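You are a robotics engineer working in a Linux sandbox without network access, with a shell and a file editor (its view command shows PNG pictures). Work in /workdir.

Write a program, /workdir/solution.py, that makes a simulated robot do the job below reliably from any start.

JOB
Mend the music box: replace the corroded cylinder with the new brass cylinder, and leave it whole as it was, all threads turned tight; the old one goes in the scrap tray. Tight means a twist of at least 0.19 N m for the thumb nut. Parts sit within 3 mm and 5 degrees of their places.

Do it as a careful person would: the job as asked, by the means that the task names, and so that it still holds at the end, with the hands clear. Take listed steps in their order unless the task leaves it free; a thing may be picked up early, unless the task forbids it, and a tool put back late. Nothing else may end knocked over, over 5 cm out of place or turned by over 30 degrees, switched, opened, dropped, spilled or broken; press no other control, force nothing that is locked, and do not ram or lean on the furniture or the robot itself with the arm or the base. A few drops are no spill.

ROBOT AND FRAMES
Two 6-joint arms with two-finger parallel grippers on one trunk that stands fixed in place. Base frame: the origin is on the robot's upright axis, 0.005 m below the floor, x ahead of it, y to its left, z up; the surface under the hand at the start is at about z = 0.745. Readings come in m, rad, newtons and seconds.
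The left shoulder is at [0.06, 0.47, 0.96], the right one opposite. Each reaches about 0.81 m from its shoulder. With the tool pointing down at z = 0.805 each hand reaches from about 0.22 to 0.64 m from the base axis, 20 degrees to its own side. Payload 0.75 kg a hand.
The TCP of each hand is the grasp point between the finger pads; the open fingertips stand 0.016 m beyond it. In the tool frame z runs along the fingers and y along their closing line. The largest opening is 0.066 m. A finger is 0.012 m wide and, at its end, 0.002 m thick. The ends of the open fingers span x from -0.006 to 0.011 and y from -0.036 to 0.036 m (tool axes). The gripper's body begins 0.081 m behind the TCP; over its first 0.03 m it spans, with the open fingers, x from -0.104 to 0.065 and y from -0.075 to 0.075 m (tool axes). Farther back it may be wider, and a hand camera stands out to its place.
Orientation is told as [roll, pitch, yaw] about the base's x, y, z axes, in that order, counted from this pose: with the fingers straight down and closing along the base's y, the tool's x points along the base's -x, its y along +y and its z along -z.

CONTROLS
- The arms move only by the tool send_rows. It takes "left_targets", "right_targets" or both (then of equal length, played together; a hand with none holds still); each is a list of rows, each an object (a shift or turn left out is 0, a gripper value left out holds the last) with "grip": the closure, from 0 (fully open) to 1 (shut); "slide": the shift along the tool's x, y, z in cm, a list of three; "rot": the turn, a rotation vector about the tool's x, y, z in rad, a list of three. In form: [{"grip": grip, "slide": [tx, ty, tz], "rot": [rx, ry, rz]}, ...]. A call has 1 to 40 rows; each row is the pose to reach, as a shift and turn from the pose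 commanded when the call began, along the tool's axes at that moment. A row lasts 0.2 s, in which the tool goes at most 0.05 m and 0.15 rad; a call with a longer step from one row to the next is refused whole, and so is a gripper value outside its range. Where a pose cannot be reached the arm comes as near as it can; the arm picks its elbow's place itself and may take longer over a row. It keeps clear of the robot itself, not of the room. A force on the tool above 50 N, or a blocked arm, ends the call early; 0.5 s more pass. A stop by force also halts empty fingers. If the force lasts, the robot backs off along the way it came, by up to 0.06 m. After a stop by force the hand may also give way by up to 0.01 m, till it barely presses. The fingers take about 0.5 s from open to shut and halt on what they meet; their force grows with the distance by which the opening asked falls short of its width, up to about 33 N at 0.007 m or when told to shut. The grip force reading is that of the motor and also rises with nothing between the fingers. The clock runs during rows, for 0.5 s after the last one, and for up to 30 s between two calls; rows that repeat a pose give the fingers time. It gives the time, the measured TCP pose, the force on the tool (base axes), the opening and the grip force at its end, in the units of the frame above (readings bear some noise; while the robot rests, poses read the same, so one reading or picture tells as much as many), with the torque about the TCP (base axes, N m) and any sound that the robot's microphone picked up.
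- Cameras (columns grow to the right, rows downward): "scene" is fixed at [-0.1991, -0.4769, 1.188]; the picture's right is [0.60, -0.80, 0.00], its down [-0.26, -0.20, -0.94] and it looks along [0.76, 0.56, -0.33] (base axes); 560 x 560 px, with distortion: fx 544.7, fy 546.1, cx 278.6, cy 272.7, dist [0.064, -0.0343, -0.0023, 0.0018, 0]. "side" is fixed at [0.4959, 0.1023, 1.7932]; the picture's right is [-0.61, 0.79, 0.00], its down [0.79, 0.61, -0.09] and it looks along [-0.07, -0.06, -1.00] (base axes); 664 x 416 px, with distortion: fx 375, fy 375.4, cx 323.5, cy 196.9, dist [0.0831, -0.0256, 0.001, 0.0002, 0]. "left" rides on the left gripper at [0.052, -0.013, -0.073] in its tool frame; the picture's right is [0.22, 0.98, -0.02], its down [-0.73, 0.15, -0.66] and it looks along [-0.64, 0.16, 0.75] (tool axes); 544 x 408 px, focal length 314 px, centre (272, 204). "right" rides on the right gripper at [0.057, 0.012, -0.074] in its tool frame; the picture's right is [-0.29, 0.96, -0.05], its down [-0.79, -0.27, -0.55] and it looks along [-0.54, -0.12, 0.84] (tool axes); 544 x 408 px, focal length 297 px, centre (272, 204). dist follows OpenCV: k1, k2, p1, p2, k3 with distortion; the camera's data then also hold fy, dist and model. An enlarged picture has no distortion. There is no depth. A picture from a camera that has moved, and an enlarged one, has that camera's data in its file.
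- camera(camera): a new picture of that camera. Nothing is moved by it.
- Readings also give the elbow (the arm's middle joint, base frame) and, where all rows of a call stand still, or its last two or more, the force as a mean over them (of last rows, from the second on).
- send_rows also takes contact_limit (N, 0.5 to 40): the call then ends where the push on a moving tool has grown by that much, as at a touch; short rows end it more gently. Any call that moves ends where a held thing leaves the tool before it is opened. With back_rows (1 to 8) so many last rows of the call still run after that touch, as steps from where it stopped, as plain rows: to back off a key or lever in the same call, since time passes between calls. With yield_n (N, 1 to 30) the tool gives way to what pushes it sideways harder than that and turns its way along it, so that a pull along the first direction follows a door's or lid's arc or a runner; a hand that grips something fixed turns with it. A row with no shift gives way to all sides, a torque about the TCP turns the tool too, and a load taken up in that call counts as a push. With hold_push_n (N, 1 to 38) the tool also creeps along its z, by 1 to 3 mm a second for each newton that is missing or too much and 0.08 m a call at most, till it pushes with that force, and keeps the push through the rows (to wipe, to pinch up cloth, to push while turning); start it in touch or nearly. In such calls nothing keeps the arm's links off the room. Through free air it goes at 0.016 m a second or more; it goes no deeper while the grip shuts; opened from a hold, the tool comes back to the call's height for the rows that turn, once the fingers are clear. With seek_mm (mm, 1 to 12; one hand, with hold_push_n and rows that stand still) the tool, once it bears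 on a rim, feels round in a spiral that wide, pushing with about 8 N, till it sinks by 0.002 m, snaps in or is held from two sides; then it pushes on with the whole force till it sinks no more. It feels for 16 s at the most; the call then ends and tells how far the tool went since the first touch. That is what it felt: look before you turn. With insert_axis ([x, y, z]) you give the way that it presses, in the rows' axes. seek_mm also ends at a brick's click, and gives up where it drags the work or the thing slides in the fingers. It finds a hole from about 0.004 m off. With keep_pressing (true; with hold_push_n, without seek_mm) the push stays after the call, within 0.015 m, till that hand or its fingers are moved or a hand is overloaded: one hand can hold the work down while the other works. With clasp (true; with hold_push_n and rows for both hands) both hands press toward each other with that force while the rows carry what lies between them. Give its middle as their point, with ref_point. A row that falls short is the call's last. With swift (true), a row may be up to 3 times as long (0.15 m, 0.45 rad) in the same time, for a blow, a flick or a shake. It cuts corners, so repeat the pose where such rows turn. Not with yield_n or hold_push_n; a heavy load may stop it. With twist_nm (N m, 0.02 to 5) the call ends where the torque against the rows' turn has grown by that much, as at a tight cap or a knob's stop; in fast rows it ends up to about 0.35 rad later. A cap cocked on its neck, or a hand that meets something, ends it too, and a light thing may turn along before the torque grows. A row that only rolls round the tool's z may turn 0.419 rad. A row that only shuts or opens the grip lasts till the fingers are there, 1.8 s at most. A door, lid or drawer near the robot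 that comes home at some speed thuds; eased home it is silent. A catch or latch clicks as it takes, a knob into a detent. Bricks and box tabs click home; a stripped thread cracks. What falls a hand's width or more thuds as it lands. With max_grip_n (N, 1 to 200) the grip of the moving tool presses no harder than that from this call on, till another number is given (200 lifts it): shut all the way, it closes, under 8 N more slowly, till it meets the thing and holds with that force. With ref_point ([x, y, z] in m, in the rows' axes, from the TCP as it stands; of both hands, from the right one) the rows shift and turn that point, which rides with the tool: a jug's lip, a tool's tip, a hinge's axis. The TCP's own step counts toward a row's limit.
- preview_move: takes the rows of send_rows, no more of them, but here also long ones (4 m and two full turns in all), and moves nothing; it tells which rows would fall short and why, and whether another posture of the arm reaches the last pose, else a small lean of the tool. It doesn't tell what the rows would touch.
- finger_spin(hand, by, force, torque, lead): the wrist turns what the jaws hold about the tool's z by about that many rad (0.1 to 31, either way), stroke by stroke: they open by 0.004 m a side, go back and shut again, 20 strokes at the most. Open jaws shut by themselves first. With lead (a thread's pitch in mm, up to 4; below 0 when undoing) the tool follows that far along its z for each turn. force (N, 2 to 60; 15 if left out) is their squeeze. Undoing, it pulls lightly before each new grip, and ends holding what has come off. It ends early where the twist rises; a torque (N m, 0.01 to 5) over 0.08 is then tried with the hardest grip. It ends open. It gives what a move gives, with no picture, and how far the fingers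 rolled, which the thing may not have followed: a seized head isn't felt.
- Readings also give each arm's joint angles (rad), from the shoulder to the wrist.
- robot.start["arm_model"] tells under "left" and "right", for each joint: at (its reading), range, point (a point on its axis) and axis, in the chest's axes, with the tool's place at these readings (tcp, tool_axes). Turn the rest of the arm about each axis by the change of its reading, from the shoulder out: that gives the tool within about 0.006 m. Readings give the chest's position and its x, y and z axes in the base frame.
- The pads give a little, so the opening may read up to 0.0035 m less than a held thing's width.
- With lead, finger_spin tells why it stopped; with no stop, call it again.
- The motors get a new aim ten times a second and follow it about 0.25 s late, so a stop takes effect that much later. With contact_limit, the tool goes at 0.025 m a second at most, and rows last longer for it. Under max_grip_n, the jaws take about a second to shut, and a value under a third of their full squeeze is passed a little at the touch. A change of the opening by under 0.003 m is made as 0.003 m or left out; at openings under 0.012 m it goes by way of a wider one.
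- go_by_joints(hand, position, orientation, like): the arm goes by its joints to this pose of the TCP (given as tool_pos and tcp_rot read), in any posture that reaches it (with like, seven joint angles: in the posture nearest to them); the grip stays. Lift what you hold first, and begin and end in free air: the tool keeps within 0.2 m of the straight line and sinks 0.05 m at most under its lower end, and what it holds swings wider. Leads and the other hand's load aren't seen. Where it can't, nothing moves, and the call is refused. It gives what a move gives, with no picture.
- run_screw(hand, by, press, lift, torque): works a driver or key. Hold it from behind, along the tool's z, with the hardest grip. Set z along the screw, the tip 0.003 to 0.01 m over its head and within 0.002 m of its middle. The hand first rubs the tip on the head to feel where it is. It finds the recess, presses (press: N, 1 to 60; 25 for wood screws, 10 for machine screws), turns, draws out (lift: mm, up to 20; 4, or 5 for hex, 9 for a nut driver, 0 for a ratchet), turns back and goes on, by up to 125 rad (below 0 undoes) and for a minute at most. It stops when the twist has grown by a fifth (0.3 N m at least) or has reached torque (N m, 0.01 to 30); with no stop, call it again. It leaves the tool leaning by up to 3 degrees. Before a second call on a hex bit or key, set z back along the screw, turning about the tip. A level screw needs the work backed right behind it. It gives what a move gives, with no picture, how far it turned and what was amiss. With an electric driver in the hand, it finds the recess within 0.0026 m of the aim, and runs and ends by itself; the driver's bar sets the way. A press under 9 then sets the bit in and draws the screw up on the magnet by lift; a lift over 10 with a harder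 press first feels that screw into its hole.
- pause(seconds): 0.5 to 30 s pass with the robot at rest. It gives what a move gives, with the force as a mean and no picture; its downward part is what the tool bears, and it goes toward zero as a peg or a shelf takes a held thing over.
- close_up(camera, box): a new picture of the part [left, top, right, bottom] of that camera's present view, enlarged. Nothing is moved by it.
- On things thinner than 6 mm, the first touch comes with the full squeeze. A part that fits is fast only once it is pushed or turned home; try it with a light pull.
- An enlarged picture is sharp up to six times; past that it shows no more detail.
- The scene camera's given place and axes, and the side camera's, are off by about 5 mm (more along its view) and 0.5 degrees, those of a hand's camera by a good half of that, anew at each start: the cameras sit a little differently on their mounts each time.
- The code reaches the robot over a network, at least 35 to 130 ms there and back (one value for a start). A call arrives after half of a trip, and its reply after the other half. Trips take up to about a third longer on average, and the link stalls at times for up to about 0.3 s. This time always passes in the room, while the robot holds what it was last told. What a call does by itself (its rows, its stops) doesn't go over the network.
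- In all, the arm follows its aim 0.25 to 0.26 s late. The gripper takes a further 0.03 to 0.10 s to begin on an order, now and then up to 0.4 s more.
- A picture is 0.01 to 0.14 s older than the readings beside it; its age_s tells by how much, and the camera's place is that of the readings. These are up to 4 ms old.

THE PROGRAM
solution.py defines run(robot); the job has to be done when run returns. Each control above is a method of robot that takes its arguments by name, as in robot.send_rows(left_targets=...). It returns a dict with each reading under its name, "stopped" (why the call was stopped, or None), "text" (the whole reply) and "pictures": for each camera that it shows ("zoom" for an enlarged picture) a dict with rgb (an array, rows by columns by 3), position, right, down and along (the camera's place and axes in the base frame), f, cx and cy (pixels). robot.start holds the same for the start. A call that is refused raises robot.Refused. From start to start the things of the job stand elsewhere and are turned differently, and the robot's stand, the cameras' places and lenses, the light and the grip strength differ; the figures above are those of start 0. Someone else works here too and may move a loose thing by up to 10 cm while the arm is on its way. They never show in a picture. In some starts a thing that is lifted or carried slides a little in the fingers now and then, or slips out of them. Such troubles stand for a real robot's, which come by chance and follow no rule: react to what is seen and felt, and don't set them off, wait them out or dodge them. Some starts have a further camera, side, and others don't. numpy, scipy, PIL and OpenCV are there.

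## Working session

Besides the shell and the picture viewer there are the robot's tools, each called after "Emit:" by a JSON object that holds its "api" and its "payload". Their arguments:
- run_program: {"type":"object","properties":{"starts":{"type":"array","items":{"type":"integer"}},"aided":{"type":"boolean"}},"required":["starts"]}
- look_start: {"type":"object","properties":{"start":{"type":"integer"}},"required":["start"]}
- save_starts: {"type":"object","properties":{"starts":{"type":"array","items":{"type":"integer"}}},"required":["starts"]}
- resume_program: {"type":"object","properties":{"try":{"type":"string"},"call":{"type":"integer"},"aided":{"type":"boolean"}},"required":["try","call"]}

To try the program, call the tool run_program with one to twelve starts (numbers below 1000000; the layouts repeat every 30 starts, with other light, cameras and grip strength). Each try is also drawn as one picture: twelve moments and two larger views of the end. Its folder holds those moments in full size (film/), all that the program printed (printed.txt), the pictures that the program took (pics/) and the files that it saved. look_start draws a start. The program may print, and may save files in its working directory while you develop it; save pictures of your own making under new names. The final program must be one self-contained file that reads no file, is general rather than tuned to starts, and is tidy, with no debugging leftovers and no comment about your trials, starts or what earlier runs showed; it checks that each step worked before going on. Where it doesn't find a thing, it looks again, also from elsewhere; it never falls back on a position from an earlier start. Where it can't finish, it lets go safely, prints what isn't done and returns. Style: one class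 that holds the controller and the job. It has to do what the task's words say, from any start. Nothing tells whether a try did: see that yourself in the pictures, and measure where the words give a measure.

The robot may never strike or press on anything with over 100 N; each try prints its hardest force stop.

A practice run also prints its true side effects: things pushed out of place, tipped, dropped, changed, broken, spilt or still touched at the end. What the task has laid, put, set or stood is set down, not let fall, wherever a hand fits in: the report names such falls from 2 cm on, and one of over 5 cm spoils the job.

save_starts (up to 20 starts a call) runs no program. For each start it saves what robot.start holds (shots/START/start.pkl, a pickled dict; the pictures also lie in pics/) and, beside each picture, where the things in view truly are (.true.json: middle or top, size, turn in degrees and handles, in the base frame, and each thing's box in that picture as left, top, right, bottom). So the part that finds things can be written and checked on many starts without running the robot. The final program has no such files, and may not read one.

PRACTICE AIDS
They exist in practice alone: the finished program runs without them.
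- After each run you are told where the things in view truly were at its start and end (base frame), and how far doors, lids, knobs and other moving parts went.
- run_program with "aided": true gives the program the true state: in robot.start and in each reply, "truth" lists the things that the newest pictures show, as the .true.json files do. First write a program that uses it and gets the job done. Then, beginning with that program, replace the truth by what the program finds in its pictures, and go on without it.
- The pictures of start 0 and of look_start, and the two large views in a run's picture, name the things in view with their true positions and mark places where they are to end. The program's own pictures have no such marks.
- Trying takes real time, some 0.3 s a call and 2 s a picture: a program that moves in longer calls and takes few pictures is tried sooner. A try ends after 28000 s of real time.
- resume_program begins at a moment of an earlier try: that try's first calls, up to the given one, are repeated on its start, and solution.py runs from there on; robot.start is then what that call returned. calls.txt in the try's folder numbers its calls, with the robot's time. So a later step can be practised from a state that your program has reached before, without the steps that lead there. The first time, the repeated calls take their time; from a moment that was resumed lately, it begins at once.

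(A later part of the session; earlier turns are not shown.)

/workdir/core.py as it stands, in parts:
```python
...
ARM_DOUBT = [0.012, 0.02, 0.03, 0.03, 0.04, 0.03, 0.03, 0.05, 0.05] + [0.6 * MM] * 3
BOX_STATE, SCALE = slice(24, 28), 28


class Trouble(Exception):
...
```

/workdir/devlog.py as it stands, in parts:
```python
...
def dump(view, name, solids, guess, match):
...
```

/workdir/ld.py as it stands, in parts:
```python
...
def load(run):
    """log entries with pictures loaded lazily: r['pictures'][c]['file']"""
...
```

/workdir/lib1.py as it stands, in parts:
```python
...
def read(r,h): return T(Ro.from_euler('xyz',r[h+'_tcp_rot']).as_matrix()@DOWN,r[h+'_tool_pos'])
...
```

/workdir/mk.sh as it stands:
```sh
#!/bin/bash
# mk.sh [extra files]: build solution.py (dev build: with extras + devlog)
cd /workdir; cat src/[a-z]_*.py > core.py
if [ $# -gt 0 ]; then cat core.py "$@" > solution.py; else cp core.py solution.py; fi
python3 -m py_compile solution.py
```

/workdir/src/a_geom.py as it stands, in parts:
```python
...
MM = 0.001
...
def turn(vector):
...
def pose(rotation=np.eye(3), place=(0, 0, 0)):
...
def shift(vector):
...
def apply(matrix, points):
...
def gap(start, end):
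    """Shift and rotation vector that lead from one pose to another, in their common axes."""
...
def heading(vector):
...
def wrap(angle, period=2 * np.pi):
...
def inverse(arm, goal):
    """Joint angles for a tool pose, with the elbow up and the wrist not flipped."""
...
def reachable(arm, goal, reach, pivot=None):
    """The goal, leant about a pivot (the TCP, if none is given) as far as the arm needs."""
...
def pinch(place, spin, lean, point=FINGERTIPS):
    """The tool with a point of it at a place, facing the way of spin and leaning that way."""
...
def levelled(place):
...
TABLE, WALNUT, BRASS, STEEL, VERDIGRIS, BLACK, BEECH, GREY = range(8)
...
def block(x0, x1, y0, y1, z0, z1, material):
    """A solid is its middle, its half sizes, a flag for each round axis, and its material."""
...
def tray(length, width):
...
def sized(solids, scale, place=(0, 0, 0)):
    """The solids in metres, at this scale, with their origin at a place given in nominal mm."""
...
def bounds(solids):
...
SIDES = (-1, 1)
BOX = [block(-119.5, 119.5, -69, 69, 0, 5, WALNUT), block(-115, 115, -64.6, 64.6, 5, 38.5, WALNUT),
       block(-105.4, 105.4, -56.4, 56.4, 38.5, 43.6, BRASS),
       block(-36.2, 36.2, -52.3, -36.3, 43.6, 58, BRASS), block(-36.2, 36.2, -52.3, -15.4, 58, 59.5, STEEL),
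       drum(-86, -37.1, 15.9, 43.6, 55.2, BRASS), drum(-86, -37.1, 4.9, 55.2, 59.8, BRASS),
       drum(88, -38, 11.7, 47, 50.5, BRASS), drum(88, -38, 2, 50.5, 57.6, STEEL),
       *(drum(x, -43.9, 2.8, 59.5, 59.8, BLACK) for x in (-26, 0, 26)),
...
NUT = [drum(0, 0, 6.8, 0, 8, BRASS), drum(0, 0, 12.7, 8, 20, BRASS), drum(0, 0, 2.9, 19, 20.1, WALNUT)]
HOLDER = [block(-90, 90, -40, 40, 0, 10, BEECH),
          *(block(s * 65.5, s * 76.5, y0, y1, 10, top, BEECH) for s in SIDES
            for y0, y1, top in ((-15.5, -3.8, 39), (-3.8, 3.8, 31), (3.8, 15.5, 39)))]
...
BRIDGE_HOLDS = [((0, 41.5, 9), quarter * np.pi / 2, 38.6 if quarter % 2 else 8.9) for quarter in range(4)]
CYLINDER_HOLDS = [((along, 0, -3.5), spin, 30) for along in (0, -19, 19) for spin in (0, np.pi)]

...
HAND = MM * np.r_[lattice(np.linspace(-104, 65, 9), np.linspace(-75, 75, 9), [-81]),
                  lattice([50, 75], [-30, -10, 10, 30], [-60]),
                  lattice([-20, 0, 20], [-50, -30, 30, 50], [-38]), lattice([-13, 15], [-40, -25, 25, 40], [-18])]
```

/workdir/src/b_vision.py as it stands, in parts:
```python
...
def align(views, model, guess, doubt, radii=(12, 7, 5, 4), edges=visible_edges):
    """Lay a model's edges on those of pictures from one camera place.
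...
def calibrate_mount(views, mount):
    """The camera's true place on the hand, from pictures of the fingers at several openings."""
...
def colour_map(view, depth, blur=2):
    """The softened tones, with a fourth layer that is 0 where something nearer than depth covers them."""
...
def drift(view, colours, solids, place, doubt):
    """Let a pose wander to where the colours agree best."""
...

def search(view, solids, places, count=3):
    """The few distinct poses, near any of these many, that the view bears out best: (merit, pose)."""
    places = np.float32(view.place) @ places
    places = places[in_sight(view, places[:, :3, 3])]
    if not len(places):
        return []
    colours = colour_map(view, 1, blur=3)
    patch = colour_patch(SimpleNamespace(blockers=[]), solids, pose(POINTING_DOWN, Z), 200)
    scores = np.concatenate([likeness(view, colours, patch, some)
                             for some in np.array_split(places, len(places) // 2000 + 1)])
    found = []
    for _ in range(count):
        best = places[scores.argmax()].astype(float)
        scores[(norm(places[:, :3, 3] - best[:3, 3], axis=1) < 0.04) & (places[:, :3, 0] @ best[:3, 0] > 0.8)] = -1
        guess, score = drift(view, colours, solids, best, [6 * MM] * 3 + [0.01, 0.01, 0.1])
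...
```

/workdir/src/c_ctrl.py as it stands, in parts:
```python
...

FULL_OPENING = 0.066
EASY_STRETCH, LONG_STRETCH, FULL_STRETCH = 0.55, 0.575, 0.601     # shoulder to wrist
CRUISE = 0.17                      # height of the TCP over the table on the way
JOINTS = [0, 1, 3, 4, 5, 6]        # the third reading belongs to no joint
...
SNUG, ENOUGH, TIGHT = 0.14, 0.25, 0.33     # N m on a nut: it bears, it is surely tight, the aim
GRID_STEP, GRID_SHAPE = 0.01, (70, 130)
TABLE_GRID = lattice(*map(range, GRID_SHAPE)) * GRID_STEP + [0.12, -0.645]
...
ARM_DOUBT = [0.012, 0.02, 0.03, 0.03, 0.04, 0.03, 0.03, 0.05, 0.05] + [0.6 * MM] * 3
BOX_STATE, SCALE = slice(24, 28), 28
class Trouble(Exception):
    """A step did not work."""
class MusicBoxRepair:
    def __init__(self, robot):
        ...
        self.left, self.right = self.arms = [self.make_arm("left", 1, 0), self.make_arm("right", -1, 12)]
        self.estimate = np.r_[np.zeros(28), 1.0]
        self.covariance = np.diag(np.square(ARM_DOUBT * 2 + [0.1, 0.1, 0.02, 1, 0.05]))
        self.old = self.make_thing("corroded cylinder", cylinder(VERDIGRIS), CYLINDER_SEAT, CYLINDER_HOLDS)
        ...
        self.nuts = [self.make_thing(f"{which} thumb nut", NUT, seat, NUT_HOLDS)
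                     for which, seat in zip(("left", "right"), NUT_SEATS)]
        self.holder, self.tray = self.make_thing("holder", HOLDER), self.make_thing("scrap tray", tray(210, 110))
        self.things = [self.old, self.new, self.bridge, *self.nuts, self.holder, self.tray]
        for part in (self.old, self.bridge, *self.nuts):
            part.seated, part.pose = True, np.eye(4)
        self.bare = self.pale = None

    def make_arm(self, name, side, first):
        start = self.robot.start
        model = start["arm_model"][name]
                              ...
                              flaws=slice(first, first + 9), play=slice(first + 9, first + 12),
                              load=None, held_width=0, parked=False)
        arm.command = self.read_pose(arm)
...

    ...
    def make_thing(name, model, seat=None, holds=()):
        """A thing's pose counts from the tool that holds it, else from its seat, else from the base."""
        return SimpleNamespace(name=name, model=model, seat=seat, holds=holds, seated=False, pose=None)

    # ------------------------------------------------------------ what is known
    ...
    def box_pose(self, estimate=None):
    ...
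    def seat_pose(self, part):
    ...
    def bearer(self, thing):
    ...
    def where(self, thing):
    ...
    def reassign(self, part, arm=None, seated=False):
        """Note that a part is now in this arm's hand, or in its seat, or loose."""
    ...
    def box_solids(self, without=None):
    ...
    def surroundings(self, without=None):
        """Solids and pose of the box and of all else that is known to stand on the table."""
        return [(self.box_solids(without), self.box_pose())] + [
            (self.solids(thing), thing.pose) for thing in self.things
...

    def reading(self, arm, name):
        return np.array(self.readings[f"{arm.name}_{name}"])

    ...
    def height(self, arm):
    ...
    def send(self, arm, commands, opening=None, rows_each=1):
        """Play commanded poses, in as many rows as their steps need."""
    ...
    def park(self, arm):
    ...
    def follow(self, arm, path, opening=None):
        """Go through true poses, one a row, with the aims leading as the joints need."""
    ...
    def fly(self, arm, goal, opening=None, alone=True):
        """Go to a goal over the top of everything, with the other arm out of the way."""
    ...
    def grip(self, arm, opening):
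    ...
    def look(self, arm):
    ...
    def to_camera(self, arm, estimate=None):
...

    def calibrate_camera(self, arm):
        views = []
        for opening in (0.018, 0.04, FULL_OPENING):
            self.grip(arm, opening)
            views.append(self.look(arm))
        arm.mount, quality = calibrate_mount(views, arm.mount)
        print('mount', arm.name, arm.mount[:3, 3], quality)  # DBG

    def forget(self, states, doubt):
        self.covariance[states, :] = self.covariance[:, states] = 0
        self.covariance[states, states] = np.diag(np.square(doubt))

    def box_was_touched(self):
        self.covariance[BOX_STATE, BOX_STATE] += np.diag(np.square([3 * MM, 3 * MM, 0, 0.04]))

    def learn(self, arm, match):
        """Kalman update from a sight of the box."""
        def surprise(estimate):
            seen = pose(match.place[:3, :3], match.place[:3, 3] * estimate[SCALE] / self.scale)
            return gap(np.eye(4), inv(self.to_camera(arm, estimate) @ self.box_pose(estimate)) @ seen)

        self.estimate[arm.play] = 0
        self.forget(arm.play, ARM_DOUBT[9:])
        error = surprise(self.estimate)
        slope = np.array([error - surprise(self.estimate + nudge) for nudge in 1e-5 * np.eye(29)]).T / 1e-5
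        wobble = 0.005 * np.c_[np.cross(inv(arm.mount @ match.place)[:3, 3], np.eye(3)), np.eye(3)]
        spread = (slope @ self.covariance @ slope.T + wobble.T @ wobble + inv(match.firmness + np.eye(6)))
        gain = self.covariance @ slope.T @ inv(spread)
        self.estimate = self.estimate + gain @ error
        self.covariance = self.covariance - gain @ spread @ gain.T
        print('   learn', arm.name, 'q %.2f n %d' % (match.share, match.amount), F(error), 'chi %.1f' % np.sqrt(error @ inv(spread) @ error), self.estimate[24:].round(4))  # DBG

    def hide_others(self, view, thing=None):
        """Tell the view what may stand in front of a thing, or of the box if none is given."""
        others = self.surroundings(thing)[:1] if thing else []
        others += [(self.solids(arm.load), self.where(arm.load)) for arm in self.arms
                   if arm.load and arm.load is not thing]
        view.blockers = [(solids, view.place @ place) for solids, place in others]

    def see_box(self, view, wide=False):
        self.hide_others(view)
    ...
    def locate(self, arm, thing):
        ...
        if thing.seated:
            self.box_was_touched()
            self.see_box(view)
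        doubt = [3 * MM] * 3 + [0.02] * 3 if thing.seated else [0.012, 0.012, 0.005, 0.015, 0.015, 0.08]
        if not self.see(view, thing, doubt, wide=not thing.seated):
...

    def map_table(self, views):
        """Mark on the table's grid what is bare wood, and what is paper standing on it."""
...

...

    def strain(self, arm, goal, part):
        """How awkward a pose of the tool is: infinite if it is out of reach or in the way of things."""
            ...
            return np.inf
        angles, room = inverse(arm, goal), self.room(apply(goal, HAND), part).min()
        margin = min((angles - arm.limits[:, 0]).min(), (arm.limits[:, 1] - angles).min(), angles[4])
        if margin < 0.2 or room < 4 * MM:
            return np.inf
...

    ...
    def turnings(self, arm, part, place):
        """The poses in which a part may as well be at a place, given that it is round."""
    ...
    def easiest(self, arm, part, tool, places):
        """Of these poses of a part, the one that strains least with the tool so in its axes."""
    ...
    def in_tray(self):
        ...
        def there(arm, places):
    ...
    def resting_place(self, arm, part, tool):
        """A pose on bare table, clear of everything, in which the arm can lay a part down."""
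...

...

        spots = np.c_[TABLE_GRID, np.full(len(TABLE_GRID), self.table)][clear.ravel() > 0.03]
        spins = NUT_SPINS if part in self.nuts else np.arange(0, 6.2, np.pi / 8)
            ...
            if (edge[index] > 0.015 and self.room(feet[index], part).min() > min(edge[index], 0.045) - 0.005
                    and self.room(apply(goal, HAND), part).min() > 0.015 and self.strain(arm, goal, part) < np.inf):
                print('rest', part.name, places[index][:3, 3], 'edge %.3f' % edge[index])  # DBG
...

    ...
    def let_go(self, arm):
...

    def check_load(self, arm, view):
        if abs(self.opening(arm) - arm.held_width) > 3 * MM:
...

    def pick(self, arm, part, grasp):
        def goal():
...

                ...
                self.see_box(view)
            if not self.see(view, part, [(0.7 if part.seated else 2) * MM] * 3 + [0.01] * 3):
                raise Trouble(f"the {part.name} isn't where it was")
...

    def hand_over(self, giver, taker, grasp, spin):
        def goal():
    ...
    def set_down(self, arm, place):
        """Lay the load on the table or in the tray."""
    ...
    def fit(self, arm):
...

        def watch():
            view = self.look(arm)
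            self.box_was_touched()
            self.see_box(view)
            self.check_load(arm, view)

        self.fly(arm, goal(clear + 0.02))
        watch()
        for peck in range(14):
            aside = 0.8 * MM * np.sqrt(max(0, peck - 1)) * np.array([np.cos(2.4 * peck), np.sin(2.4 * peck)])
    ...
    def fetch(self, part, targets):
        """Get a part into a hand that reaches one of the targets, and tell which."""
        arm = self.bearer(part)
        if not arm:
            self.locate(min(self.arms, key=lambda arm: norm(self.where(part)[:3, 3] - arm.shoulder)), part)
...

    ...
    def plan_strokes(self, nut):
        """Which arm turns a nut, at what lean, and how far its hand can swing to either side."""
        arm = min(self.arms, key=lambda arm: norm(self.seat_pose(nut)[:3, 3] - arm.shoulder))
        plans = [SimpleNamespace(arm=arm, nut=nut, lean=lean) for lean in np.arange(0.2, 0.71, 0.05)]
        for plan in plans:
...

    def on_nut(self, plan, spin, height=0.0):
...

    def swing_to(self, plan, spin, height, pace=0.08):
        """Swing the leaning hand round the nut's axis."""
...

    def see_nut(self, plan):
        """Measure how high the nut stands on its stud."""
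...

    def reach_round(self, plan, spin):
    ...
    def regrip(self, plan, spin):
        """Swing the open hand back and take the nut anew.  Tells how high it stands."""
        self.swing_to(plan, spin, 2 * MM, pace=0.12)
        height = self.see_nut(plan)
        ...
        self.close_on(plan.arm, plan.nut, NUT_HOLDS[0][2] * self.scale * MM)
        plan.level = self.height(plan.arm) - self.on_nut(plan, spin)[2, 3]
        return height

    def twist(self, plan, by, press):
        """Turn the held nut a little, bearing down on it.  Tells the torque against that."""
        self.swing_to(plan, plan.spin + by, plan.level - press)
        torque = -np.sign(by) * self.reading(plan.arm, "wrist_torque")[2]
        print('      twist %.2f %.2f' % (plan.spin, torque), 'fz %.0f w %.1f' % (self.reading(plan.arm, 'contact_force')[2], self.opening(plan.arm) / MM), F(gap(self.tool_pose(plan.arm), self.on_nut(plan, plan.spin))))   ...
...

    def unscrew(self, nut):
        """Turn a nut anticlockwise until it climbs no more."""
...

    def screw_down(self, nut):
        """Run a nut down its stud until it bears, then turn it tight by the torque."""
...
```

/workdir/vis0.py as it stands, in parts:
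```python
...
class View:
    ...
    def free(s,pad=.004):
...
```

View /workdir/v/a.png

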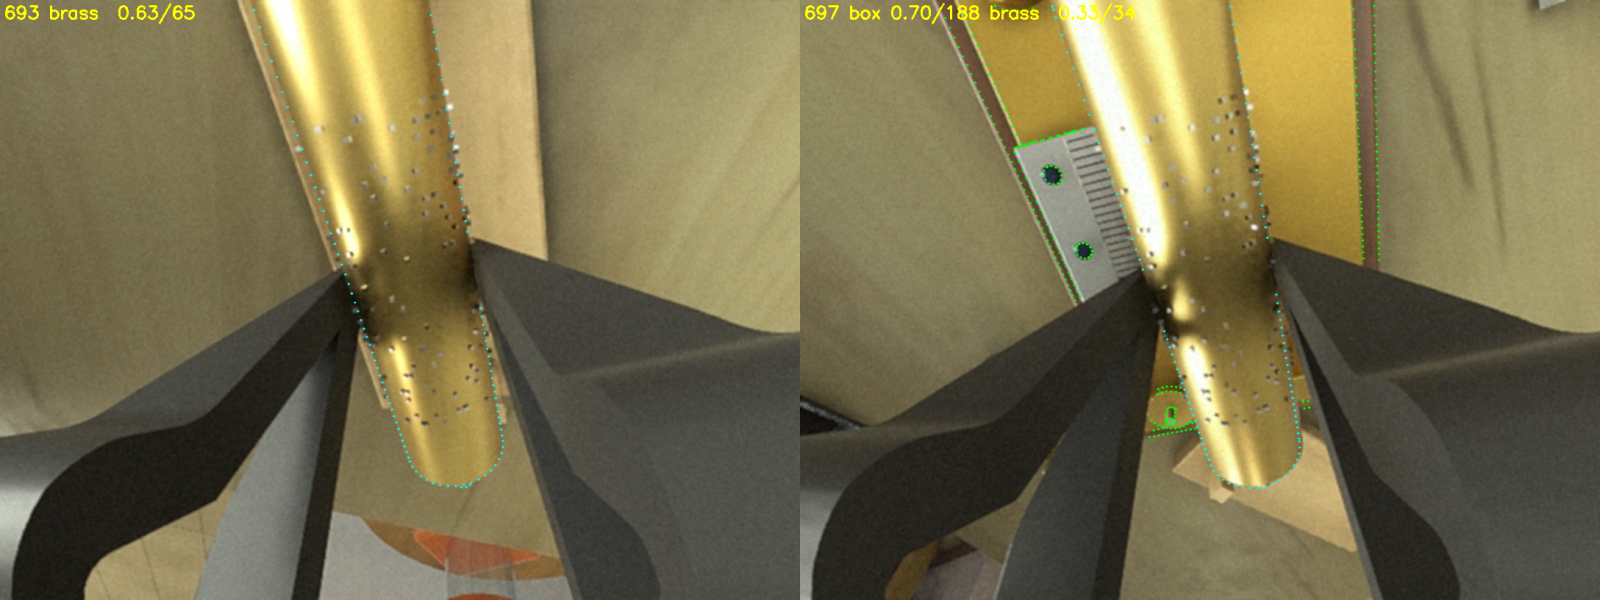

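```bash
cd /workdir && grep -h "learn" runs/011_start*/out.txt | sed 's/.*chi \([0-9.]*\).*/\1/' | sort -n | tail -8 | tr '\n' ' '; cp -r src src_ctx4; python3 - <<'E'
def sub(s,a,b,new):
    i=s.index(a);k=s.index(b,i) if b else len(s)
    return s[:i]+new+s[k:]
def rep(s,a,b):
    assert s.count(a)==1,(s.count(a),a)
    return s.replace(a,b)
v=open('src/b_vision.py').read()
v=rep(v,'def search(view','''def best_match(view, solids, guess, doubt, wide):
    """Align from a guess and, if that fits poorly or a wide look is wanted, from round about it too."""
    match = align([view], solids, guess, doubt)
    if wide or match.share < 0.45:
        starts = [drift(view, colour_map(view, guess[2, 3]), solids, guess, doubt)[0]]
        starts += [guess @ shift(side * 1.5 * step) for step in np.diag(doubt[:3]) for side in SIDES]
        rival = max((align([view], solids, start, doubt) for start in starts), key=lambda each: each.share)
        if rival.share > match.share + 0.04:
            return rival
    return match


def search(view''')
open('src/b_vision.py','w').write(v)
g=open('src/a_geom.py').read()
g=sub(g,'HOLDER = [','NUT_SEATS','''HOLDER = [block(-90, 90, -40, 40, -34, -24, BEECH),      # about the cylinder that lies in it
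          *(block(s * 65.5, s * 76.5, -15.5, 15.5, -24, 5, BEECH) for s in SIDES)]
CYLINDER_SEAT, BRIDGE_SEAT = (0, 0, 67), (0, 0, 70.8)
''')
g=rep(g,'(along, 0, -3.5)','(along, 0, -4)')
open('src/a_geom.py','w').write(g)
s=open('src/c_ctrl.py').read()
s=sub(s,'        self.estimate = np.r_[np.zeros(28)','        self.covariance','        self.estimate = np.r_[np.zeros(24), 0, 0, TABLE_HEIGHT, 0, 1]\n')
s=rep(s,'FULL_OPENING = 0.066\n','FULL_OPENING = 0.066\nTABLE_HEIGHT = 0.745               # roughly, until the cameras have measured it\n')
s=sub(s,'        self.holder, self.tray =','        for part in (self.old','''        self.tray = self.make_thing("scrap tray", tray(210, 110))
        self.things = [self.old, self.new, self.bridge, *self.nuts, self.tray]
''')
s=rep(s,'        self.bare = self.pale = None\n','''        self.bare = self.pale = None
        self.box_found = self.troubled = False
        self.chance = np.random.default_rng(0)
''')
s=rep(s,'load=None, held_width=0, parked=False)','load=None, held_width=0, parked=False, calibrated=False)')
s=rep(s,'holds=holds, seated=False, pose=None)','holds=holds,\n                               pose=None, seated=False, tight=False, route=None)')
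s=sub(s,'        return [(self.box_solids(without), self.box_pose())]','    def reading','''        found = [(self.box_solids(without), self.box_pose())]
        for thing in self.things:
            if not (thing is without or thing.pose is None or thing.seated or self.bearer(thing)):
                found.append((self.solids(thing), thing.pose))
                if thing is self.new:
                    found.append((sized(HOLDER, self.scale), levelled(thing.pose)))
        return found

    def nearest_arm(self, place):
        return min(self.arms, key=lambda arm: norm(place[:3, 3] - arm.shoulder))

''')
s=sub(s,'    def calibrate_camera','    def map_table','''    def calibrate_camera(self, arm):
        self.fly(arm, pinch(arm.shoulder * [1, 0.45, 1] + [0.3, self.chance.uniform(-0.05, 0.05), 0], 0, 0))
        views = []
        for opening in (0.018, 0.04, FULL_OPENING):
            self.grip(arm, opening)
            views.append(self.look(arm))
        mount, quality = calibrate_mount(views, arm.mount)
        print('mount', arm.name, mount[:3, 3], quality)  # DBG
        if quality < 0.4:
            raise Trouble(f"the {arm.name} camera doesn't see its fingers")
        arm.mount, arm.calibrated = mount, True

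    def learn(self, arm, match, slack):
        """Kalman update from a sight of the box, which may have slid by slack, or been moved outright."""
        def surprise(estimate):
            seen = pose(match.place[:3, :3], match.place[:3, 3] * estimate[SCALE] / self.scale)
            return gap(np.eye(4), inv(self.to_camera(arm, estimate) @ self.box_pose(estimate)) @ seen)

        self.estimate[arm.play] = self.covariance[arm.play, :] = self.covariance[:, arm.play] = 0
        self.covariance[arm.play, arm.play] = np.diag(np.square(ARM_DOUBT[9:]))
        error = surprise(self.estimate)
        slope = np.array([error - surprise(self.estimate + nudge) for nudge in 1e-5 * np.eye(29)]).T / 1e-5
        wobble = 0.005 * np.c_[np.cross(inv(arm.mount @ match.place)[:3, 3], np.eye(3)), np.eye(3)]
        for slide in (slack, 0.1):
            self.covariance[BOX_STATE, BOX_STATE] += np.diag(np.square(slide * BOX_SLIDE))
            spread = slope @ self.covariance @ slope.T + wobble.T @ wobble + inv(match.firmness + np.eye(6))
            if error @ inv(spread) @ error < 50:
                break
        gain = self.covariance @ slope.T @ inv(spread)
        self.estimate = self.estimate + gain @ error
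        self.covariance = self.covariance - gain @ spread @ gain.T
        print('   learn', arm.name, 'q %.2f n %d' % (match.share, match.amount), F(error), 'chi %.1f' % np.sqrt(error @ inv(spread) @ error), self.estimate[24:].round(4), 'JUMP' * (slide > 0.05))  # DBG

    def show_others(self, view, thing=None):
        """Tell the view what else stands round a thing, or round the box if none is given."""
        others = self.surroundings(thing)[0 if thing else 1:]
        others += [(self.solids(arm.load), self.where(arm.load)) for arm in self.arms
                   if arm.load and arm.load is not thing]
        view.blockers = [(solids, view.place @ place) for solids, place in others]

    def see_box(self, view, slack=3 * MM):
        self.show_others(view)
        solids, guess = self.box_solids(), view.place @ self.box_pose()
        match = best_match(view, solids, guess, [0.015] * 3 + [0.05, 0.05, 0.08], wide=not slack)
        dump(view, 'box', solids, guess, match)  # DBG
        if match.share < 0.42 or match.amount < 25:
            print('   BOX LOST q %.2f n %d' % (match.share, match.amount))  # DBG
            self.box_found = False
            raise Trouble("the music box isn't where it was")
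        self.learn(view.arm, match, slack)
        view.place = self.to_camera(view.arm)

    def see(self, view, thing, doubt, wide=False, least=0.33):
        """Measure a thing near where it is believed to be.  Tells whether it is there."""
        self.show_others(view, thing)
        frame, solids = view.place @ self.frame(thing), self.solids(thing)
        if thing.holds is CYLINDER_HOLDS:
            doubt = [*doubt[:3], 0.001, *doubt[4:]]
        match = best_match(view, solids, frame @ thing.pose, doubt, wide)
        dump(view, thing.name, solids, frame @ thing.pose, match)  # DBG
        print('   see', thing.name, 'q %.2f n %d' % (match.share, match.amount), F(gap(np.eye(4), inv(frame @ thing.pose) @ match.place)))  # DBG
        if match.share < least or match.amount < 6:
            return False
        thing.pose = inv(frame) @ match.place
        return True

    def overlook(self, arm, centre, distance, spin, lean=0.2):
        """A view of a place from this far, in the half of the picture that the fingers leave free."""
        point = arm.mount[:3, 3] + distance * np.array([-0.36, 0, 0.93])
        self.fly(arm, reachable(arm, pinch(centre, spin, lean, point), LONG_STRETCH, centre),
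                 None if arm.load else FULL_OPENING)
        return self.look(arm)

    def survey(self):
        """Views of the whole table from high up, each time from slightly other places."""
        views = []
        for arm in self.arms:
            for out, lean in [(0.33, 0.12), (0.2, 0.38), (0.04, 0.2)] + self.chance.uniform(-0.04, 0.04, (3, 2)):
                self.fly(arm, pinch([0.23 + 0.2 * lean, out * arm.side, arm.shoulder[2] + 0.12], 0, lean),
                         None if arm.load else FULL_OPENING)
                views.append(self.look(arm))
        return views

    def sightings(self, thing=None):
        """Search the table for a thing, or for the box if none is given: its likeliest poses, best first."""
        solids = self.solids(thing) if thing else self.box_solids()
        spins = [0] if thing in self.nuts else np.arange(-12, 12) * np.pi / 12
        spots = TABLE_GRID.reshape(*GRID_SHAPE, 2)[::2, ::2] if thing in (None, self.tray) else TABLE_GRID
        places = np.float32([pose(turn(Z * spin), Z * (self.table - bounds(solids)[0][2])) for spin in spins])
        places = np.repeat(places[:, None], spots.size // 2, 1)
        places[..., :2, 3] = spots.reshape(-1, 2)
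        found, distinct = [], []
        for view in self.survey():
            self.show_others(view, thing)
            found += search(view, solids, places.reshape(-1, 4, 4))
        for merit, place in sorted(found, key=lambda each: -each[0]):
            if merit > 0 and all(norm(place[:2, 3] - other[:2, 3]) > 0.03 for other in distinct):
                distinct.append(levelled(place))
                if len(distinct) < 5: print('   sighting %.2f' % merit, F(gap(np.eye(4), place)))  # DBG
        return distinct

    def find_box(self):
        """Find the box and look at it from three sides with each hand, which also shows the arms' errors."""
        for place in self.sightings()[:1]:
            self.estimate[BOX_STATE] = [*place[:2, 3], self.table, heading(place[:3, 0])]
            self.covariance[BOX_STATE, BOX_STATE] += np.diag(np.square(0.1 * BOX_SLIDE))
            for arm in self.arms[::-1]:
                for distance, spin in ((0.26, 0), (0.2, -0.7), (0.2, 0.7)):
                    centre = apply(self.box_pose(), 0.06 * Z)
                    self.see_box(self.overlook(arm, centre, distance, heading(centre - arm.shoulder) + spin), 0)
            self.box_found = True
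            return
        raise Trouble("the music box isn't to be found")

    def recognise(self, view, thing, doubt):
        """Of the tray's possible shapes, or the ways in which a nut may lie, keep what fits best."""
        def fit(option):
            thing.model, thing.pose = option
            return best_match(view, self.solids(thing), view.place @ thing.pose, doubt, True).share

        options = [(thing.model, thing.pose)]
        if thing is self.tray:
            options += [(tray(210, width), thing.pose) for width in range(97, 128, 6)]
        self.show_others(view, thing)
        thing.model, thing.pose = max(options, key=fit)

    def inspect(self, thing, arm):
        """Look at a thing from above, with its length across the picture.  Tells whether it is there."""
        place, (low, high) = self.where(thing), bounds(self.solids(thing))
        arm, centre = arm or self.nearest_arm(place), apply(place, (low + high) / 2)
        spin = heading(centre - arm.shoulder)
        if thing not in self.nuts:
            spin += wrap(heading(place[:3, 0]) + np.pi / 2 - spin, np.pi)
        view = self.overlook(arm, centre, max(0.16, 1.15 * (high - low)[0]), spin + self.chance.uniform(-0.2, 0.2), 0)
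        if thing.seated:
            self.see_box(view)
            return self.see(view, thing, [3 * MM] * 3 + [0.03] * 3, wide=True)
        doubt = [0.012, 0.012, 0.008, 0.015, 0.015, 0.08]
        self.recognise(view, thing, doubt)
        if not self.see(view, thing, doubt, wide=True, least=0.4):
            return False
        if thing is self.tray:
            eye = inv(view.place)[:3, 3]
            thing.pose = levelled(thing.pose)
            thing.pose[:3, 3] = eye + (thing.pose[:3, 3] - eye) * (self.table - eye[2]) / (thing.pose[2, 3] - eye[2])
        elif norm((thing.pose - self.seat_pose(thing))[:3, 3] * [1, 1, 0.4]) < 5 * MM:
            self.reassign(thing, seated=True)
        return True

    def locate(self, thing, arm=None):
        """Measure where a thing is.  If it isn't where it was, search for it."""
        if self.bearer(thing) or thing.pose is not None and self.inspect(thing, arm):
            return
        print('!  search' if thing.pose is not None else '   search', thing.name, '@', len(self.robot.log))  # DBG
        before = thing.seated, thing.pose
        for place in self.sightings(thing)[:4]:
            thing.seated, thing.pose = False, place
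            if self.inspect(thing, arm):
                return
        thing.seated, thing.pose = before
        raise Trouble(f"the {thing.name} isn't to be found")

''')
s=rep(s,'''        angles, room = inverse(arm, goal), self.room(apply(goal, HAND), part).min()
''','''        angles, hand = inverse(arm, goal), apply(goal, HAND)
        room = min(self.room(hand, part).min(), hand[:, 2].min() - self.table, hand[:, 0].min() - BODY_FRONT)
''')
s=rep(s,'CRUISE = 0.17 ','BODY_FRONT = 0.16                  # x up to which the robot\'s own body is in the way of a low hand\nCRUISE = 0.17 ')
s=rep(s,"np.full(len(TABLE_GRID), self.table)][clear","np.full(len(TABLE_GRID), self.table - low[2])][clear")
s=rep(s,"and self.room(apply(goal, HAND), part).min() > 0.015 and self.strain(arm, goal, part) < np.inf):","and self.strain(arm, goal, part, 0.018) < np.inf):")
s=rep(s,"def strain(self, arm, goal, part):","def strain(self, arm, goal, part, clearance=4 * MM):")
s=rep(s,"room < 4 * MM:","room < clearance:")
s=sub(s,'    def check_load','    def pick','''    def check_load(self, arm, view, wide=True):
        """Make sure of the load and measure how it lies in the fingers."""
        doubt = [3 * MM] * 3 + [0.08] * 3 if wide else [MM, MM, 2 * MM] + [0.04] * 3
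        if self.opening(arm) < arm.held_width - 5 * MM or not self.see(view, arm.load, doubt, wide, least=0.25):
            raise Trouble(f"the {arm.load.name} has slipped")

''')
s=rep(s,"if not self.see(view, part, [(0.7 if part.seated else 2) * MM] * 3 + [0.01] * 3):","if not self.see(view, part, [(0.7 if part.seated else 3) * MM] * 3 + [0.01] * 3, not part.seated):")
s=rep(s,'''        def watch():
            view = self.look(arm)
            self.box_was_touched()
            self.see_box(view)
            self.check_load(arm, view)

        self.fly(arm, goal(clear + 0.02))
        watch()
''','''        def watch(wide=False):
            view = self.look(arm)
            self.see_box(view)
            self.check_load(arm, view, wide)

        self.fly(arm, goal(clear + 0.02))
        watch(wide=True)
''')
s=sub(s,'        arm = self.bearer(part)\n        if not arm:','    # ---','''        if not self.bearer(part):
            part.route = self.plan(part, targets)
            self.pick(part, *part.route[0][0])
        (taker, grasp), spin = part.route[0][-1], part.route[1]
        if self.bearer(part) is not taker:
            self.hand_over(self.bearer(part), taker, grasp, spin)
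        return taker

''')
s=rep(s,'def pick(self, arm, part, grasp)','def pick(self, part, arm, grasp)')
s=rep(s,"        arm = min(self.arms, key=lambda arm: norm(self.seat_pose(nut)[:3, 3] - arm.shoulder))\n        plans = [SimpleNamespace(arm=arm, nut=nut, lean=lean) for","        home = self.seat_pose(nut)\n        arm = self.nearest_arm(home)\n        plans = [SimpleNamespace(arm=arm, nut=nut, home=home, lean=lean) for")
s=sub(s,'    def swing_to','    def see_nut','''    def swing_to(self, plan, spin, offset, pace):
        """Swing the leaning hand round the nut's axis, off its place by offset(spin)."""
        spins = np.linspace(plan.spin, spin, max(2, int(np.ceil(abs(spin - plan.spin) / pace))) + 1)
        self.follow(plan.arm, [shift(offset(each)) @ self.on_nut(plan, each) for each in spins[1:]])
        plan.spin = spin

''')
s=rep(s,"        self.box_was_touched()\n        self.see_box(view)\n        if not self.see(view, plan.nut","        self.see_box(view)\n        if not self.see(view, plan.nut")
s=rep(s,"self.swing_to(plan, spin, 2 * MM, pace=0.12)","self.swing_to(plan, spin, lambda _: 2 * MM * Z, 0.12)")
s=rep(s,"        plan.level = self.height(plan.arm) - self.on_nut(plan, spin)[2, 3]\n","        plan.start, plan.level = spin, self.height(plan.arm) - self.on_nut(plan, spin)[2, 3]\n")
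s=sub(s,'        """Turn the held nut a little','        torque = ','''        """Turn the held nut, bearing down on it.  Tells the torque against that.

        Strokes drag the box a little, so each is bent slightly towards where the box first stood.
        """
        strayed = (plan.home - self.seat_pose(plan.nut))[:3, 3] * [1, 1, 0]
        bend = strayed / max(2, norm(strayed) / (2 * MM)) / (2 * plan.swing)
        self.swing_to(plan, plan.spin + by, lambda spin: Z * (plan.level - press) + bend * abs(spin - plan.start), 0.08)
''')
s=sub(s,'    def screw_down',None,'''    def tighten(self, plan, drag):
        """Turn a nut that bears in small steps, while the torque still grows.  Tells the torque reached."""
        self.regrip(plan, 0.3)
        torques = [0, 0]
        while plan.spin > -0.3 and min(torques[-2:]) < TIGHT:
            torques.append(self.twist(plan, -0.025, 6 * MM) - drag)
            if len(torques) > 11 and np.mean(torques[-3:]) < np.mean(torques[-9:-6]) + 0.02:
                break
        self.let_go(plan.arm)
        print('!  tight', plan.nut.name[:5], 'drag %.2f reached %.2f height %.1f' % (drag, np.minimum(torques[1:], torques[:-1]).max(), plan.nut.pose[2, 3] / MM), len(torques))  # DBG
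        return np.minimum(torques[1:], torques[:-1]).max()

    def screw_down(self, nut):
        """Run a nut down its stud until it bears, then turn it tight."""
        plan, torques = self.plan_strokes(nut), [0]
        self.reach_round(plan, plan.swing)
        for _ in range(int(9 * np.pi / plan.swing)):
            self.regrip(plan, plan.swing)
            bears = False
            while plan.spin > 0.1 - plan.swing and not bears:
                torques.append(self.twist(plan, -min(0.2, plan.spin + plan.swing), 1.5 * MM))
                drag = np.clip(np.median(torques), 0, 0.08)
                bears = torques[-1] > drag + SNUG
            self.let_go(plan.arm)
            reached = self.tighten(plan, drag) if bears else 0
            if reached > SNUG:
                nut.tight = reached > ENOUGH
                return

    # ------------------------------------------------------------ the steps, and how to tell that they are done

    def take_off(self, part):
        if not self.bearer(part):
            if part in self.nuts and part.seated:
                self.unscrew(part)
            self.map_table(self.survey())
        arm = self.fetch(part, [self.where(part)])
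        self.set_down(arm, self.resting_place(arm, part, inv(part.pose)))

    def is_off(self, part):
        place = self.where(part)
        return not self.bearer(part) and place[2, 3] < self.table + 0.015

    def scrap(self, part):
        arm = self.fetch(part, self.in_tray())
        self.locate(self.tray, arm)
        places = [each for place in self.in_tray() for each in self.turnings(arm, part, place)]
        self.set_down(arm, self.easiest(arm, part, inv(part.pose), places)[1])

    def is_scrapped(self, part):
        self.locate(self.tray)
        ends = apply(inv(self.tray.pose) @ self.where(part), np.outer(SIDES, 0.06 * X))
        return not self.bearer(part) and (abs(ends) < [0.1, 0.05, 0.032]).all()

    def put_in(self, part):
        self.fit(self.fetch(part, [self.seat_pose(part)]))

    def is_in(self, part):
        ends = np.outer(SIDES, 0.07 * X) * (part not in self.nuts)
        print('   is_in', part.name, part.seated, F(gap(np.eye(4), part.pose)))  # DBG
        return part.seated and norm((apply(part.pose, ends) - ends) * [1, 1, 0.75], axis=1).max() < 3 * MM

    def fasten(self, nut):
        if not nut.seated:
            self.put_in(nut)
        self.screw_down(nut)

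    def is_fast(self, nut):
        return nut.tight and self.is_in(nut)

    # ------------------------------------------------------------ the job

    def get_clear(self, arm):
        """After trouble: note a lost load, draw the hand back and park it, so that its aim is known again."""
        part = arm.load
        if part and self.opening(arm) < arm.held_width - 5 * MM:
            self.reassign(part, seated=True)
            if norm(part.pose[:2, 3]) < 0.01:
                part.pose = shift(Z * 5 * MM * (part in self.nuts))
            else:
                self.reassign(part)
        if not arm.load:
            self.grip(arm, max(self.opening(arm), arm.held_width) + 0.016)
        back = Z if arm.load else -arm.command[:3, 2]
        self.send(arm, [reachable(arm, shift(0.06 * back) @ arm.command, FULL_STRETCH - 0.01)], rows_each=10)
        self.park(arm)

    def get_ready(self):
        """Make up for whatever is missing before a step: clear hands, cameras, the things' places."""
        for arm in sorted(self.arms, key=lambda arm: arm.load is not None):
            if self.troubled and not arm.parked:
                self.get_clear(arm)
        self.troubled = False
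        for arm in self.arms:
            if not arm.calibrated:
                self.park(arm)
                self.calibrate_camera(arm)
        if not self.box_found:
            self.find_box()
        for thing in self.things:
            if thing.pose is None:
                self.locate(thing)

    def achieve(self, act, is_done, part):
        """Work at a step until a fresh look shows that it is done.  Tells whether it is."""
        for _ in range(7):
            try:
                self.get_ready()
                self.locate(part)
                if is_done(part):
                    return True
                print('STEP', act.__name__, part.name, '@', len(self.robot.log))  # DBG
                act(part)
            except (Trouble, self.robot.Refused) as trouble:
                print(f"Trouble: {trouble}")
                print('!  @', len(self.robot.log), act.__name__, part.name)  # DBG
                self.troubled = True
        return False

    def withdraw(self):
        """Lay down what a hand still holds, and park both arms."""
        for arm in 3 * self.arms:
            try:
                if self.troubled and not arm.parked:
                    self.get_clear(arm)
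                if arm.load:
                    self.set_down(arm, self.resting_place(arm, arm.load, inv(arm.load.pose)))
                self.park(arm)
            except (Trouble, self.robot.Refused):
                self.troubled = True

    def repair(self):
        steps = [(self.take_off, self.is_off, part) for part in (*self.nuts, self.bridge)]
        steps += [(self.scrap, self.is_scrapped, self.old)]
        steps += [(self.put_in, self.is_in, part) for part in (self.new, self.bridge)]
        steps += [(self.fasten, self.is_fast, nut) for nut in self.nuts]
        while steps and self.achieve(*steps[0]):
            del steps[0]
        self.withdraw()
        for act, _, part in steps:
            print(f"Not done: {act.__name__.replace('_', ' ')} the {part.name}")


def run(robot):
    MusicBoxRepair(robot).repair()
''')
open('src/c_ctrl.py','w').write(s)
E
./mk.sh; grep -n "box_was_touched\|holder\|forget\|study_box" src/*.py; grep -h "^mount" runs/01[12]*/out.txt | awk '{print $NF}' | sort -n | head -3
```

```text
2.9 2.9 2.9 3.0 3.1 3.2 3.2 3.5 0.5860998188646812
0.5912950700190698
0.5924708276224793
```

```bash
cd /workdir && python3 - <<'E'
s=open('src/c_ctrl.py').read()
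s=s.replace("BOX_STATE, SCALE = slice(24, 28), 28\n","BOX_STATE, SCALE = slice(24, 28), 28\nBOX_SLIDE = np.array([1, 1, 0, 13])        # what a slide of the box does to its state, for each metre\n")
open('src/c_ctrl.py','w').write(s)
E
cat > e11.py <<'E'

def run(robot):
    j=MusicBoxRepair(robot)
    for _ in range(3):
        try: j.get_ready();break
        except Trouble as t: print('Trouble',t);j.troubled=True
    T={}
    for n,kw,r,t in robot.log: T.update({t['name']:t for t in r.get('truth') or []})
    b=T['music box'];D=pose(turn(Z*np.radians(b['yaw'])),[*b['centre'][:2],b['foot_top_z'][0]])@inv(j.box_pose())
    for th in(j.new,j.tray):
        t=T[th.name];P=D@th.pose
        print('!',th.name[:5],((P[:3,3]-t['centre'])*1e3).round(),round(wrap(np.degrees(heading(P[:3,0]))-t['yaw'],180)),round(t['size'][1]/t['size'][0]*210),th.model[0][4]*2)
E
./mk.sh e11.py devlog.py; python3 -m pyflakes core.py 2>&1 | grep -v "'F'\|dump" | head
```

```text
python3.13: No module named pyflakes
```

Emit:
{"api": "run_program", "payload": {"starts": [34,37,42], "aided": true}}

```text
start 34: the program ran to its end; ended at 210 s after 112 calls; force stops 0; side effects: none; picture: runs/014_start34/film.png
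truly, at the start (base frame, m): music box middle [0.575, -0.173, 0.784], turned -113.0 degrees; brass cylinder middle [0.478, -0.388, 0.774], turned -76.0 degrees; bearing bridge middle [0.591, -0.18, 0.819], turned -113.0 degrees; thumb nut middle [0.626, -0.12, 0.823], turned -113.0 degrees; thumb nut middle [0.572, -0.247, 0.824], turned -120.0 degrees; corroded cylinder middle [0.575, -0.173, 0.806], turned -113.0 degrees; scrap top [0.515, 0.173, 0.744], turned -126.0 degrees; cylinder holder middle [0.478, -0.388, 0.759], turned -76.0 degrees; scrap tray middle [0.515, 0.173, 0.754], turned -126.0 degrees
truly, at the end (base frame, m): music box middle [0.575, -0.173, 0.784], turned -113.0 degrees; brass cylinder middle [0.478, -0.388, 0.774], turned -76.0 degrees; bearing bridge middle [0.591, -0.18, 0.819], turned -113.0 degrees; thumb nut middle [0.626, -0.12, 0.823], turned -113.0 degrees; thumb nut middle [0.572, -0.247, 0.824], turned -120.0 degrees; corroded cylinder middle [0.575, -0.173, 0.806], turned -113.0 degrees; scrap top [0.515, 0.173, 0.744], turned -126.0 degrees; scrap tray middle [0.515, 0.173, 0.754], turned -126.0 degrees; cylinder holder middle [0.478, -0.388, 0.759], turned -76.0 degrees; music box leaflet middle [0.821, -0.025, 0.873], turned -101.0 degrees; lantern crank middle [0.516, -0.788, 0.758], turned to -0.0 degrees (shut 0.0, open 360.0)
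truly, parts that move: lantern crank turns from 0 (shut) to 360 (open) degrees: -0 at the start, -0 to -0 on the way, -0 at the end
! brass [ 5. -2. -8.] 0 40 30
! scrap [  1.  -0. -13.] -1 112 110.0
real 165 s, cpu 50 s, calls 113

start 37: the program ran to its end; ended at 312 s after 155 calls; force stops 0; side effects: none; picture: runs/014_start37/film.png
truly, at the start (base frame, m): music box middle [0.406, 0.007, 0.784], turned -104.0 degrees; brass cylinder middle [0.478, -0.223, 0.774], turned -74.0 degrees; bearing bridge middle [0.423, 0.003, 0.818], turned -104.0 degrees; thumb nut middle [0.446, 0.066, 0.822], turned -104.0 degrees; thumb nut middle [0.415, -0.064, 0.822], turned 167.0 degrees; corroded cylinder middle [0.406, 0.007, 0.805], turned -104.0 degrees; scrap top [0.462, 0.29, 0.746], turned -67.0 degrees; scrap tray middle [0.462, 0.29, 0.757], turned -67.0 degrees; cylinder holder middle [0.478, -0.223, 0.76], turned -74.0 degrees; music box leaflet middle [0.725, 0.267, 0.874], turned -85.0 degrees
truly, at the end (base frame, m): music box middle [0.406, 0.007, 0.784], turned -104.0 degrees; brass cylinder middle [0.478, -0.223, 0.774], turned -74.0 degrees; bearing bridge middle [0.423, 0.003, 0.818], turned -104.0 degrees; thumb nut middle [0.446, 0.066, 0.822], turned -104.0 degrees; thumb nut middle [0.415, -0.064, 0.822], turned 167.0 degrees; corroded cylinder middle [0.406, 0.007, 0.805], turned -104.0 degrees; scrap top [0.462, 0.29, 0.746], turned -67.0 degrees; scrap tray middle [0.462, 0.29, 0.757], turned -67.0 degrees; music box leaflet middle [0.802, 0.251, 0.874], turned -76.0 degrees
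truly, parts that move: lantern crank turns from 0 (shut) to 360 (open) degrees: -0 at the start, -0 to -0 on the way, -0 at the end; lantern switch turns from 0 (shut) to 24 (open) degrees: -0 at the start, -0 to -0 on the way, -0 at the end
Trouble the brass cylinder isn't to be found
Trouble the left arm can't reach
! brass [318. 313. -22.] 85 40 30
! scrap [  6.  -1. -15.] -1 116 115.0
real 243 s, cpu 72 s, calls 156

start 42: the program ran to its end; ended at 198 s after 107 calls; force stops 0; side effects: none; picture: runs/014_start42/film.png
truly, at the start (base frame, m): music box middle [0.506, 0.147, 0.773], turned -14.0 degrees; brass cylinder middle [0.547, -0.14, 0.763], turned -81.0 degrees; bearing bridge middle [0.51, 0.163, 0.807], turned -14.0 degrees; thumb nut middle [0.448, 0.187, 0.811], turned -177.0 degrees; thumb nut middle [0.577, 0.155, 0.811], turned -14.0 degrees; corroded cylinder middle [0.506, 0.147, 0.794], turned -14.0 degrees; scrap top [0.473, 0.388, 0.736], turned -97.0 degrees; cylinder holder middle [0.547, -0.14, 0.75], turned -81.0 degrees; scrap tray middle [0.473, 0.388, 0.746], turned -97.0 degrees; music box leaflet middle [0.762, 0.367, 0.864], turned -76.0 degrees
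truly, at the end (base frame, m): music box middle [0.506, 0.147, 0.773], turned -14.0 degrees; brass cylinder middle [0.547, -0.14, 0.763], turned -81.0 degrees; bearing bridge middle [0.51, 0.163, 0.807], turned -14.0 degrees; thumb nut middle [0.448, 0.187, 0.811], turned -177.0 degrees; thumb nut middle [0.577, 0.155, 0.811], turned -14.0 degrees; corroded cylinder middle [0.506, 0.147, 0.794], turned -14.0 degrees; scrap top [0.473, 0.388, 0.736], turned -97.0 degrees; scrap tray middle [0.473, 0.388, 0.746], turned -97.0 degrees; music box leaflet middle [0.762, 0.367, 0.864], turned -76.0 degrees
! brass [ 1. -2. -6.] 0 40 30
! scrap [  2.   2. -15.] 0 118 121.0
real 159 s, cpu 53 s, calls 108
```

```bash
cd /workdir && grep -v "^   T \|settle" runs/014_start37/out.txt | cut -c1-200 | sed -n '3,60p' | cut -c1-140; python3 - <<'E'
import pickle
L=pickle.load(open('runs/014_start37/log.pkl','rb'));last=None
for i,(n,kw,r,t) in enumerate(L):
    for t in r.get('truth') or []:
        if 'leaflet' in t['name']: 
            if t['centre']!=last or i<70:print(i,round(r.get('t',0)),t['centre'],end='; ')
            last=t['centre']
E
python3 ov.py 014_start37 list
```

```text
   sighting 8.05 [434.8 16.7 723.4|2.6 -1.7 -100.5]
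   sighting 7.94 [404.8 24.5 716.4|0.6 0.2 -102.0]
   sighting 0.45 [551.0 -427.3 764.2|0.1 0.9 7.6]
   sighting 0.38 [364.5 40.6 745.8|0.8 0.6 46.0]
   learn right q 0.60 n 470 [2.4 -29.9 -17.5|0.1 1.1 -2.1] chi 1.0 [ 0.4009  0.008   0.7327 -1.7892  0.9777] 
   learn right q 0.65 n 688 [2.4 3.7 -0.6|-0.5 -0.4 -0.1] chi 2.1 [ 0.4067  0.0027  0.7338 -1.8264  0.9583] 
   learn right q 0.62 n 522 [-2.9 -0.2 1.6|0.6 0.2 -0.1] chi 3.0 [ 0.4049  0.0066  0.7306 -1.812   0.9507] 
   learn left q 0.64 n 500 [-8.0 7.7 8.3|2.1 1.8 2.4] chi 2.9 [ 0.398   0.0074  0.7345 -1.7916  0.9452] 
   learn left q 0.60 n 432 [1.1 -0.3 1.7|-1.0 0.0 -0.2] chi 2.0 [ 0.4022  0.0047  0.7326 -1.7996  0.9469] 
   learn left q 0.65 n 559 [-1.1 0.3 -0.4|0.3 0.3 -0.2] chi 1.5 [ 0.4019  0.0045  0.7337 -1.8     0.9458] 
   search brass cylinder @ 60
   sighting 0.46 [724.0 164.8 746.9|-0.1 1.7 -1.5]
   sighting 0.43 [470.5 -489.1 750.3|-0.5 1.8 102.5]
   sighting 0.39 [608.3 -418.7 754.6|0.6 -1.0 8.4]
   sighting 0.27 [663.8 -449.6 770.2|2.6 -0.5 -68.4]
   see brass cylinder q 0.25 n 16 [7.9 20.3 -14.9|-0.0 -0.3 -13.9]
   see brass cylinder q 0.09 n 11 [1.9 0.5 -1.5|-0.0 -0.0 -1.4]
   see brass cylinder q 0.39 n 43 [43.0 -9.0 5.2|-0.0 1.2 -2.0]
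   see brass cylinder q 0.11 n 16 [58.4 -9.8 18.4|0.0 0.1 -2.0]
Trouble the brass cylinder isn't to be found
   search brass cylinder @ 103
   sighting 0.58 [791.0 93.3 743.7|-2.5 -0.7 -168.6]
   sighting 0.51 [463.3 -484.2 759.5|-0.6 1.7 102.1]
   sighting 0.44 [766.6 168.6 754.2|0.1 1.6 21.5]
   sighting 0.41 [750.6 85.1 774.8|-1.8 1.0 -168.9]
   TEXT 128 ['left hand out of reach, approached as far as the arm can: row 19 (row 19: joint 2 at its end (1 is at the shoulder); short by 
Trouble the left arm can't reach
   search scrap tray @ 133
   sighting 4.50 [454.8 282.0 749.8|2.4 -0.6 -66.9]
   sighting 1.37 [484.8 353.3 734.7|1.4 0.3 23.6]
   sighting 1.06 [449.9 -589.9 726.9|-0.5 -0.2 -152.6]
   sighting 0.85 [509.8 286.4 729.0|0.9 0.2 24.0]
   see scrap tray q 0.61 n 235 [-3.5 4.6 -11.2|0.4 0.1 -0.0]
! brass [318. 313. -22.] 85 40 30
! scrap [  6.  -1. -15.] -1 116 115.0
0 0 [0.725, 0.267, 0.874]; 3 8 [0.725, 0.267, 0.874]; 4 9 [0.725, 0.267, 0.874]; 5 10 [0.725, 0.267, 0.874]; 6 0 [0.725, 0.267, 0.874]; 7 11 [0.725, 0.267, 0.874]; 8 0 [0.725, 0.267, 0.874]; 9 12 [0.725, 0.267, 0.874]; 10 0 [0.725, 0.267, 0.874]; 46 72 [0.725, 0.267, 0.874]; 47 73 [0.725, 0.267, 0.874]; 48 0 [0.725, 0.267, 0.874]; 50 81 [0.725, 0.267, 0.874]; 51 83 [0.725, 0.267, 0.874]; 52 84 [0.725, 0.267, 0.874]; 53 0 [0.725, 0.267, 0.874]; 54 88 [0.725, 0.267, 0.874]; 55 89 [0.725, 0.267, 0.874]; 56 0 [0.725, 0.267, 0.874]; 57 95 [0.725, 0.267, 0.874]; 58 96 [0.725, 0.267, 0.874]; 59 0 [0.725, 0.267, 0.874]; 83 155 [0.762, 0.26, 0.874]; 126 254 [0.771, 0.255, 0.874]; 127 258 [0.794, 0.253, 0.874]; 128 263 [0.802, 0.251, 0.874]; 84:bra0.25 89:bra0.09 94:bra0.39 99:bra0.11 155:scr0.61
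```

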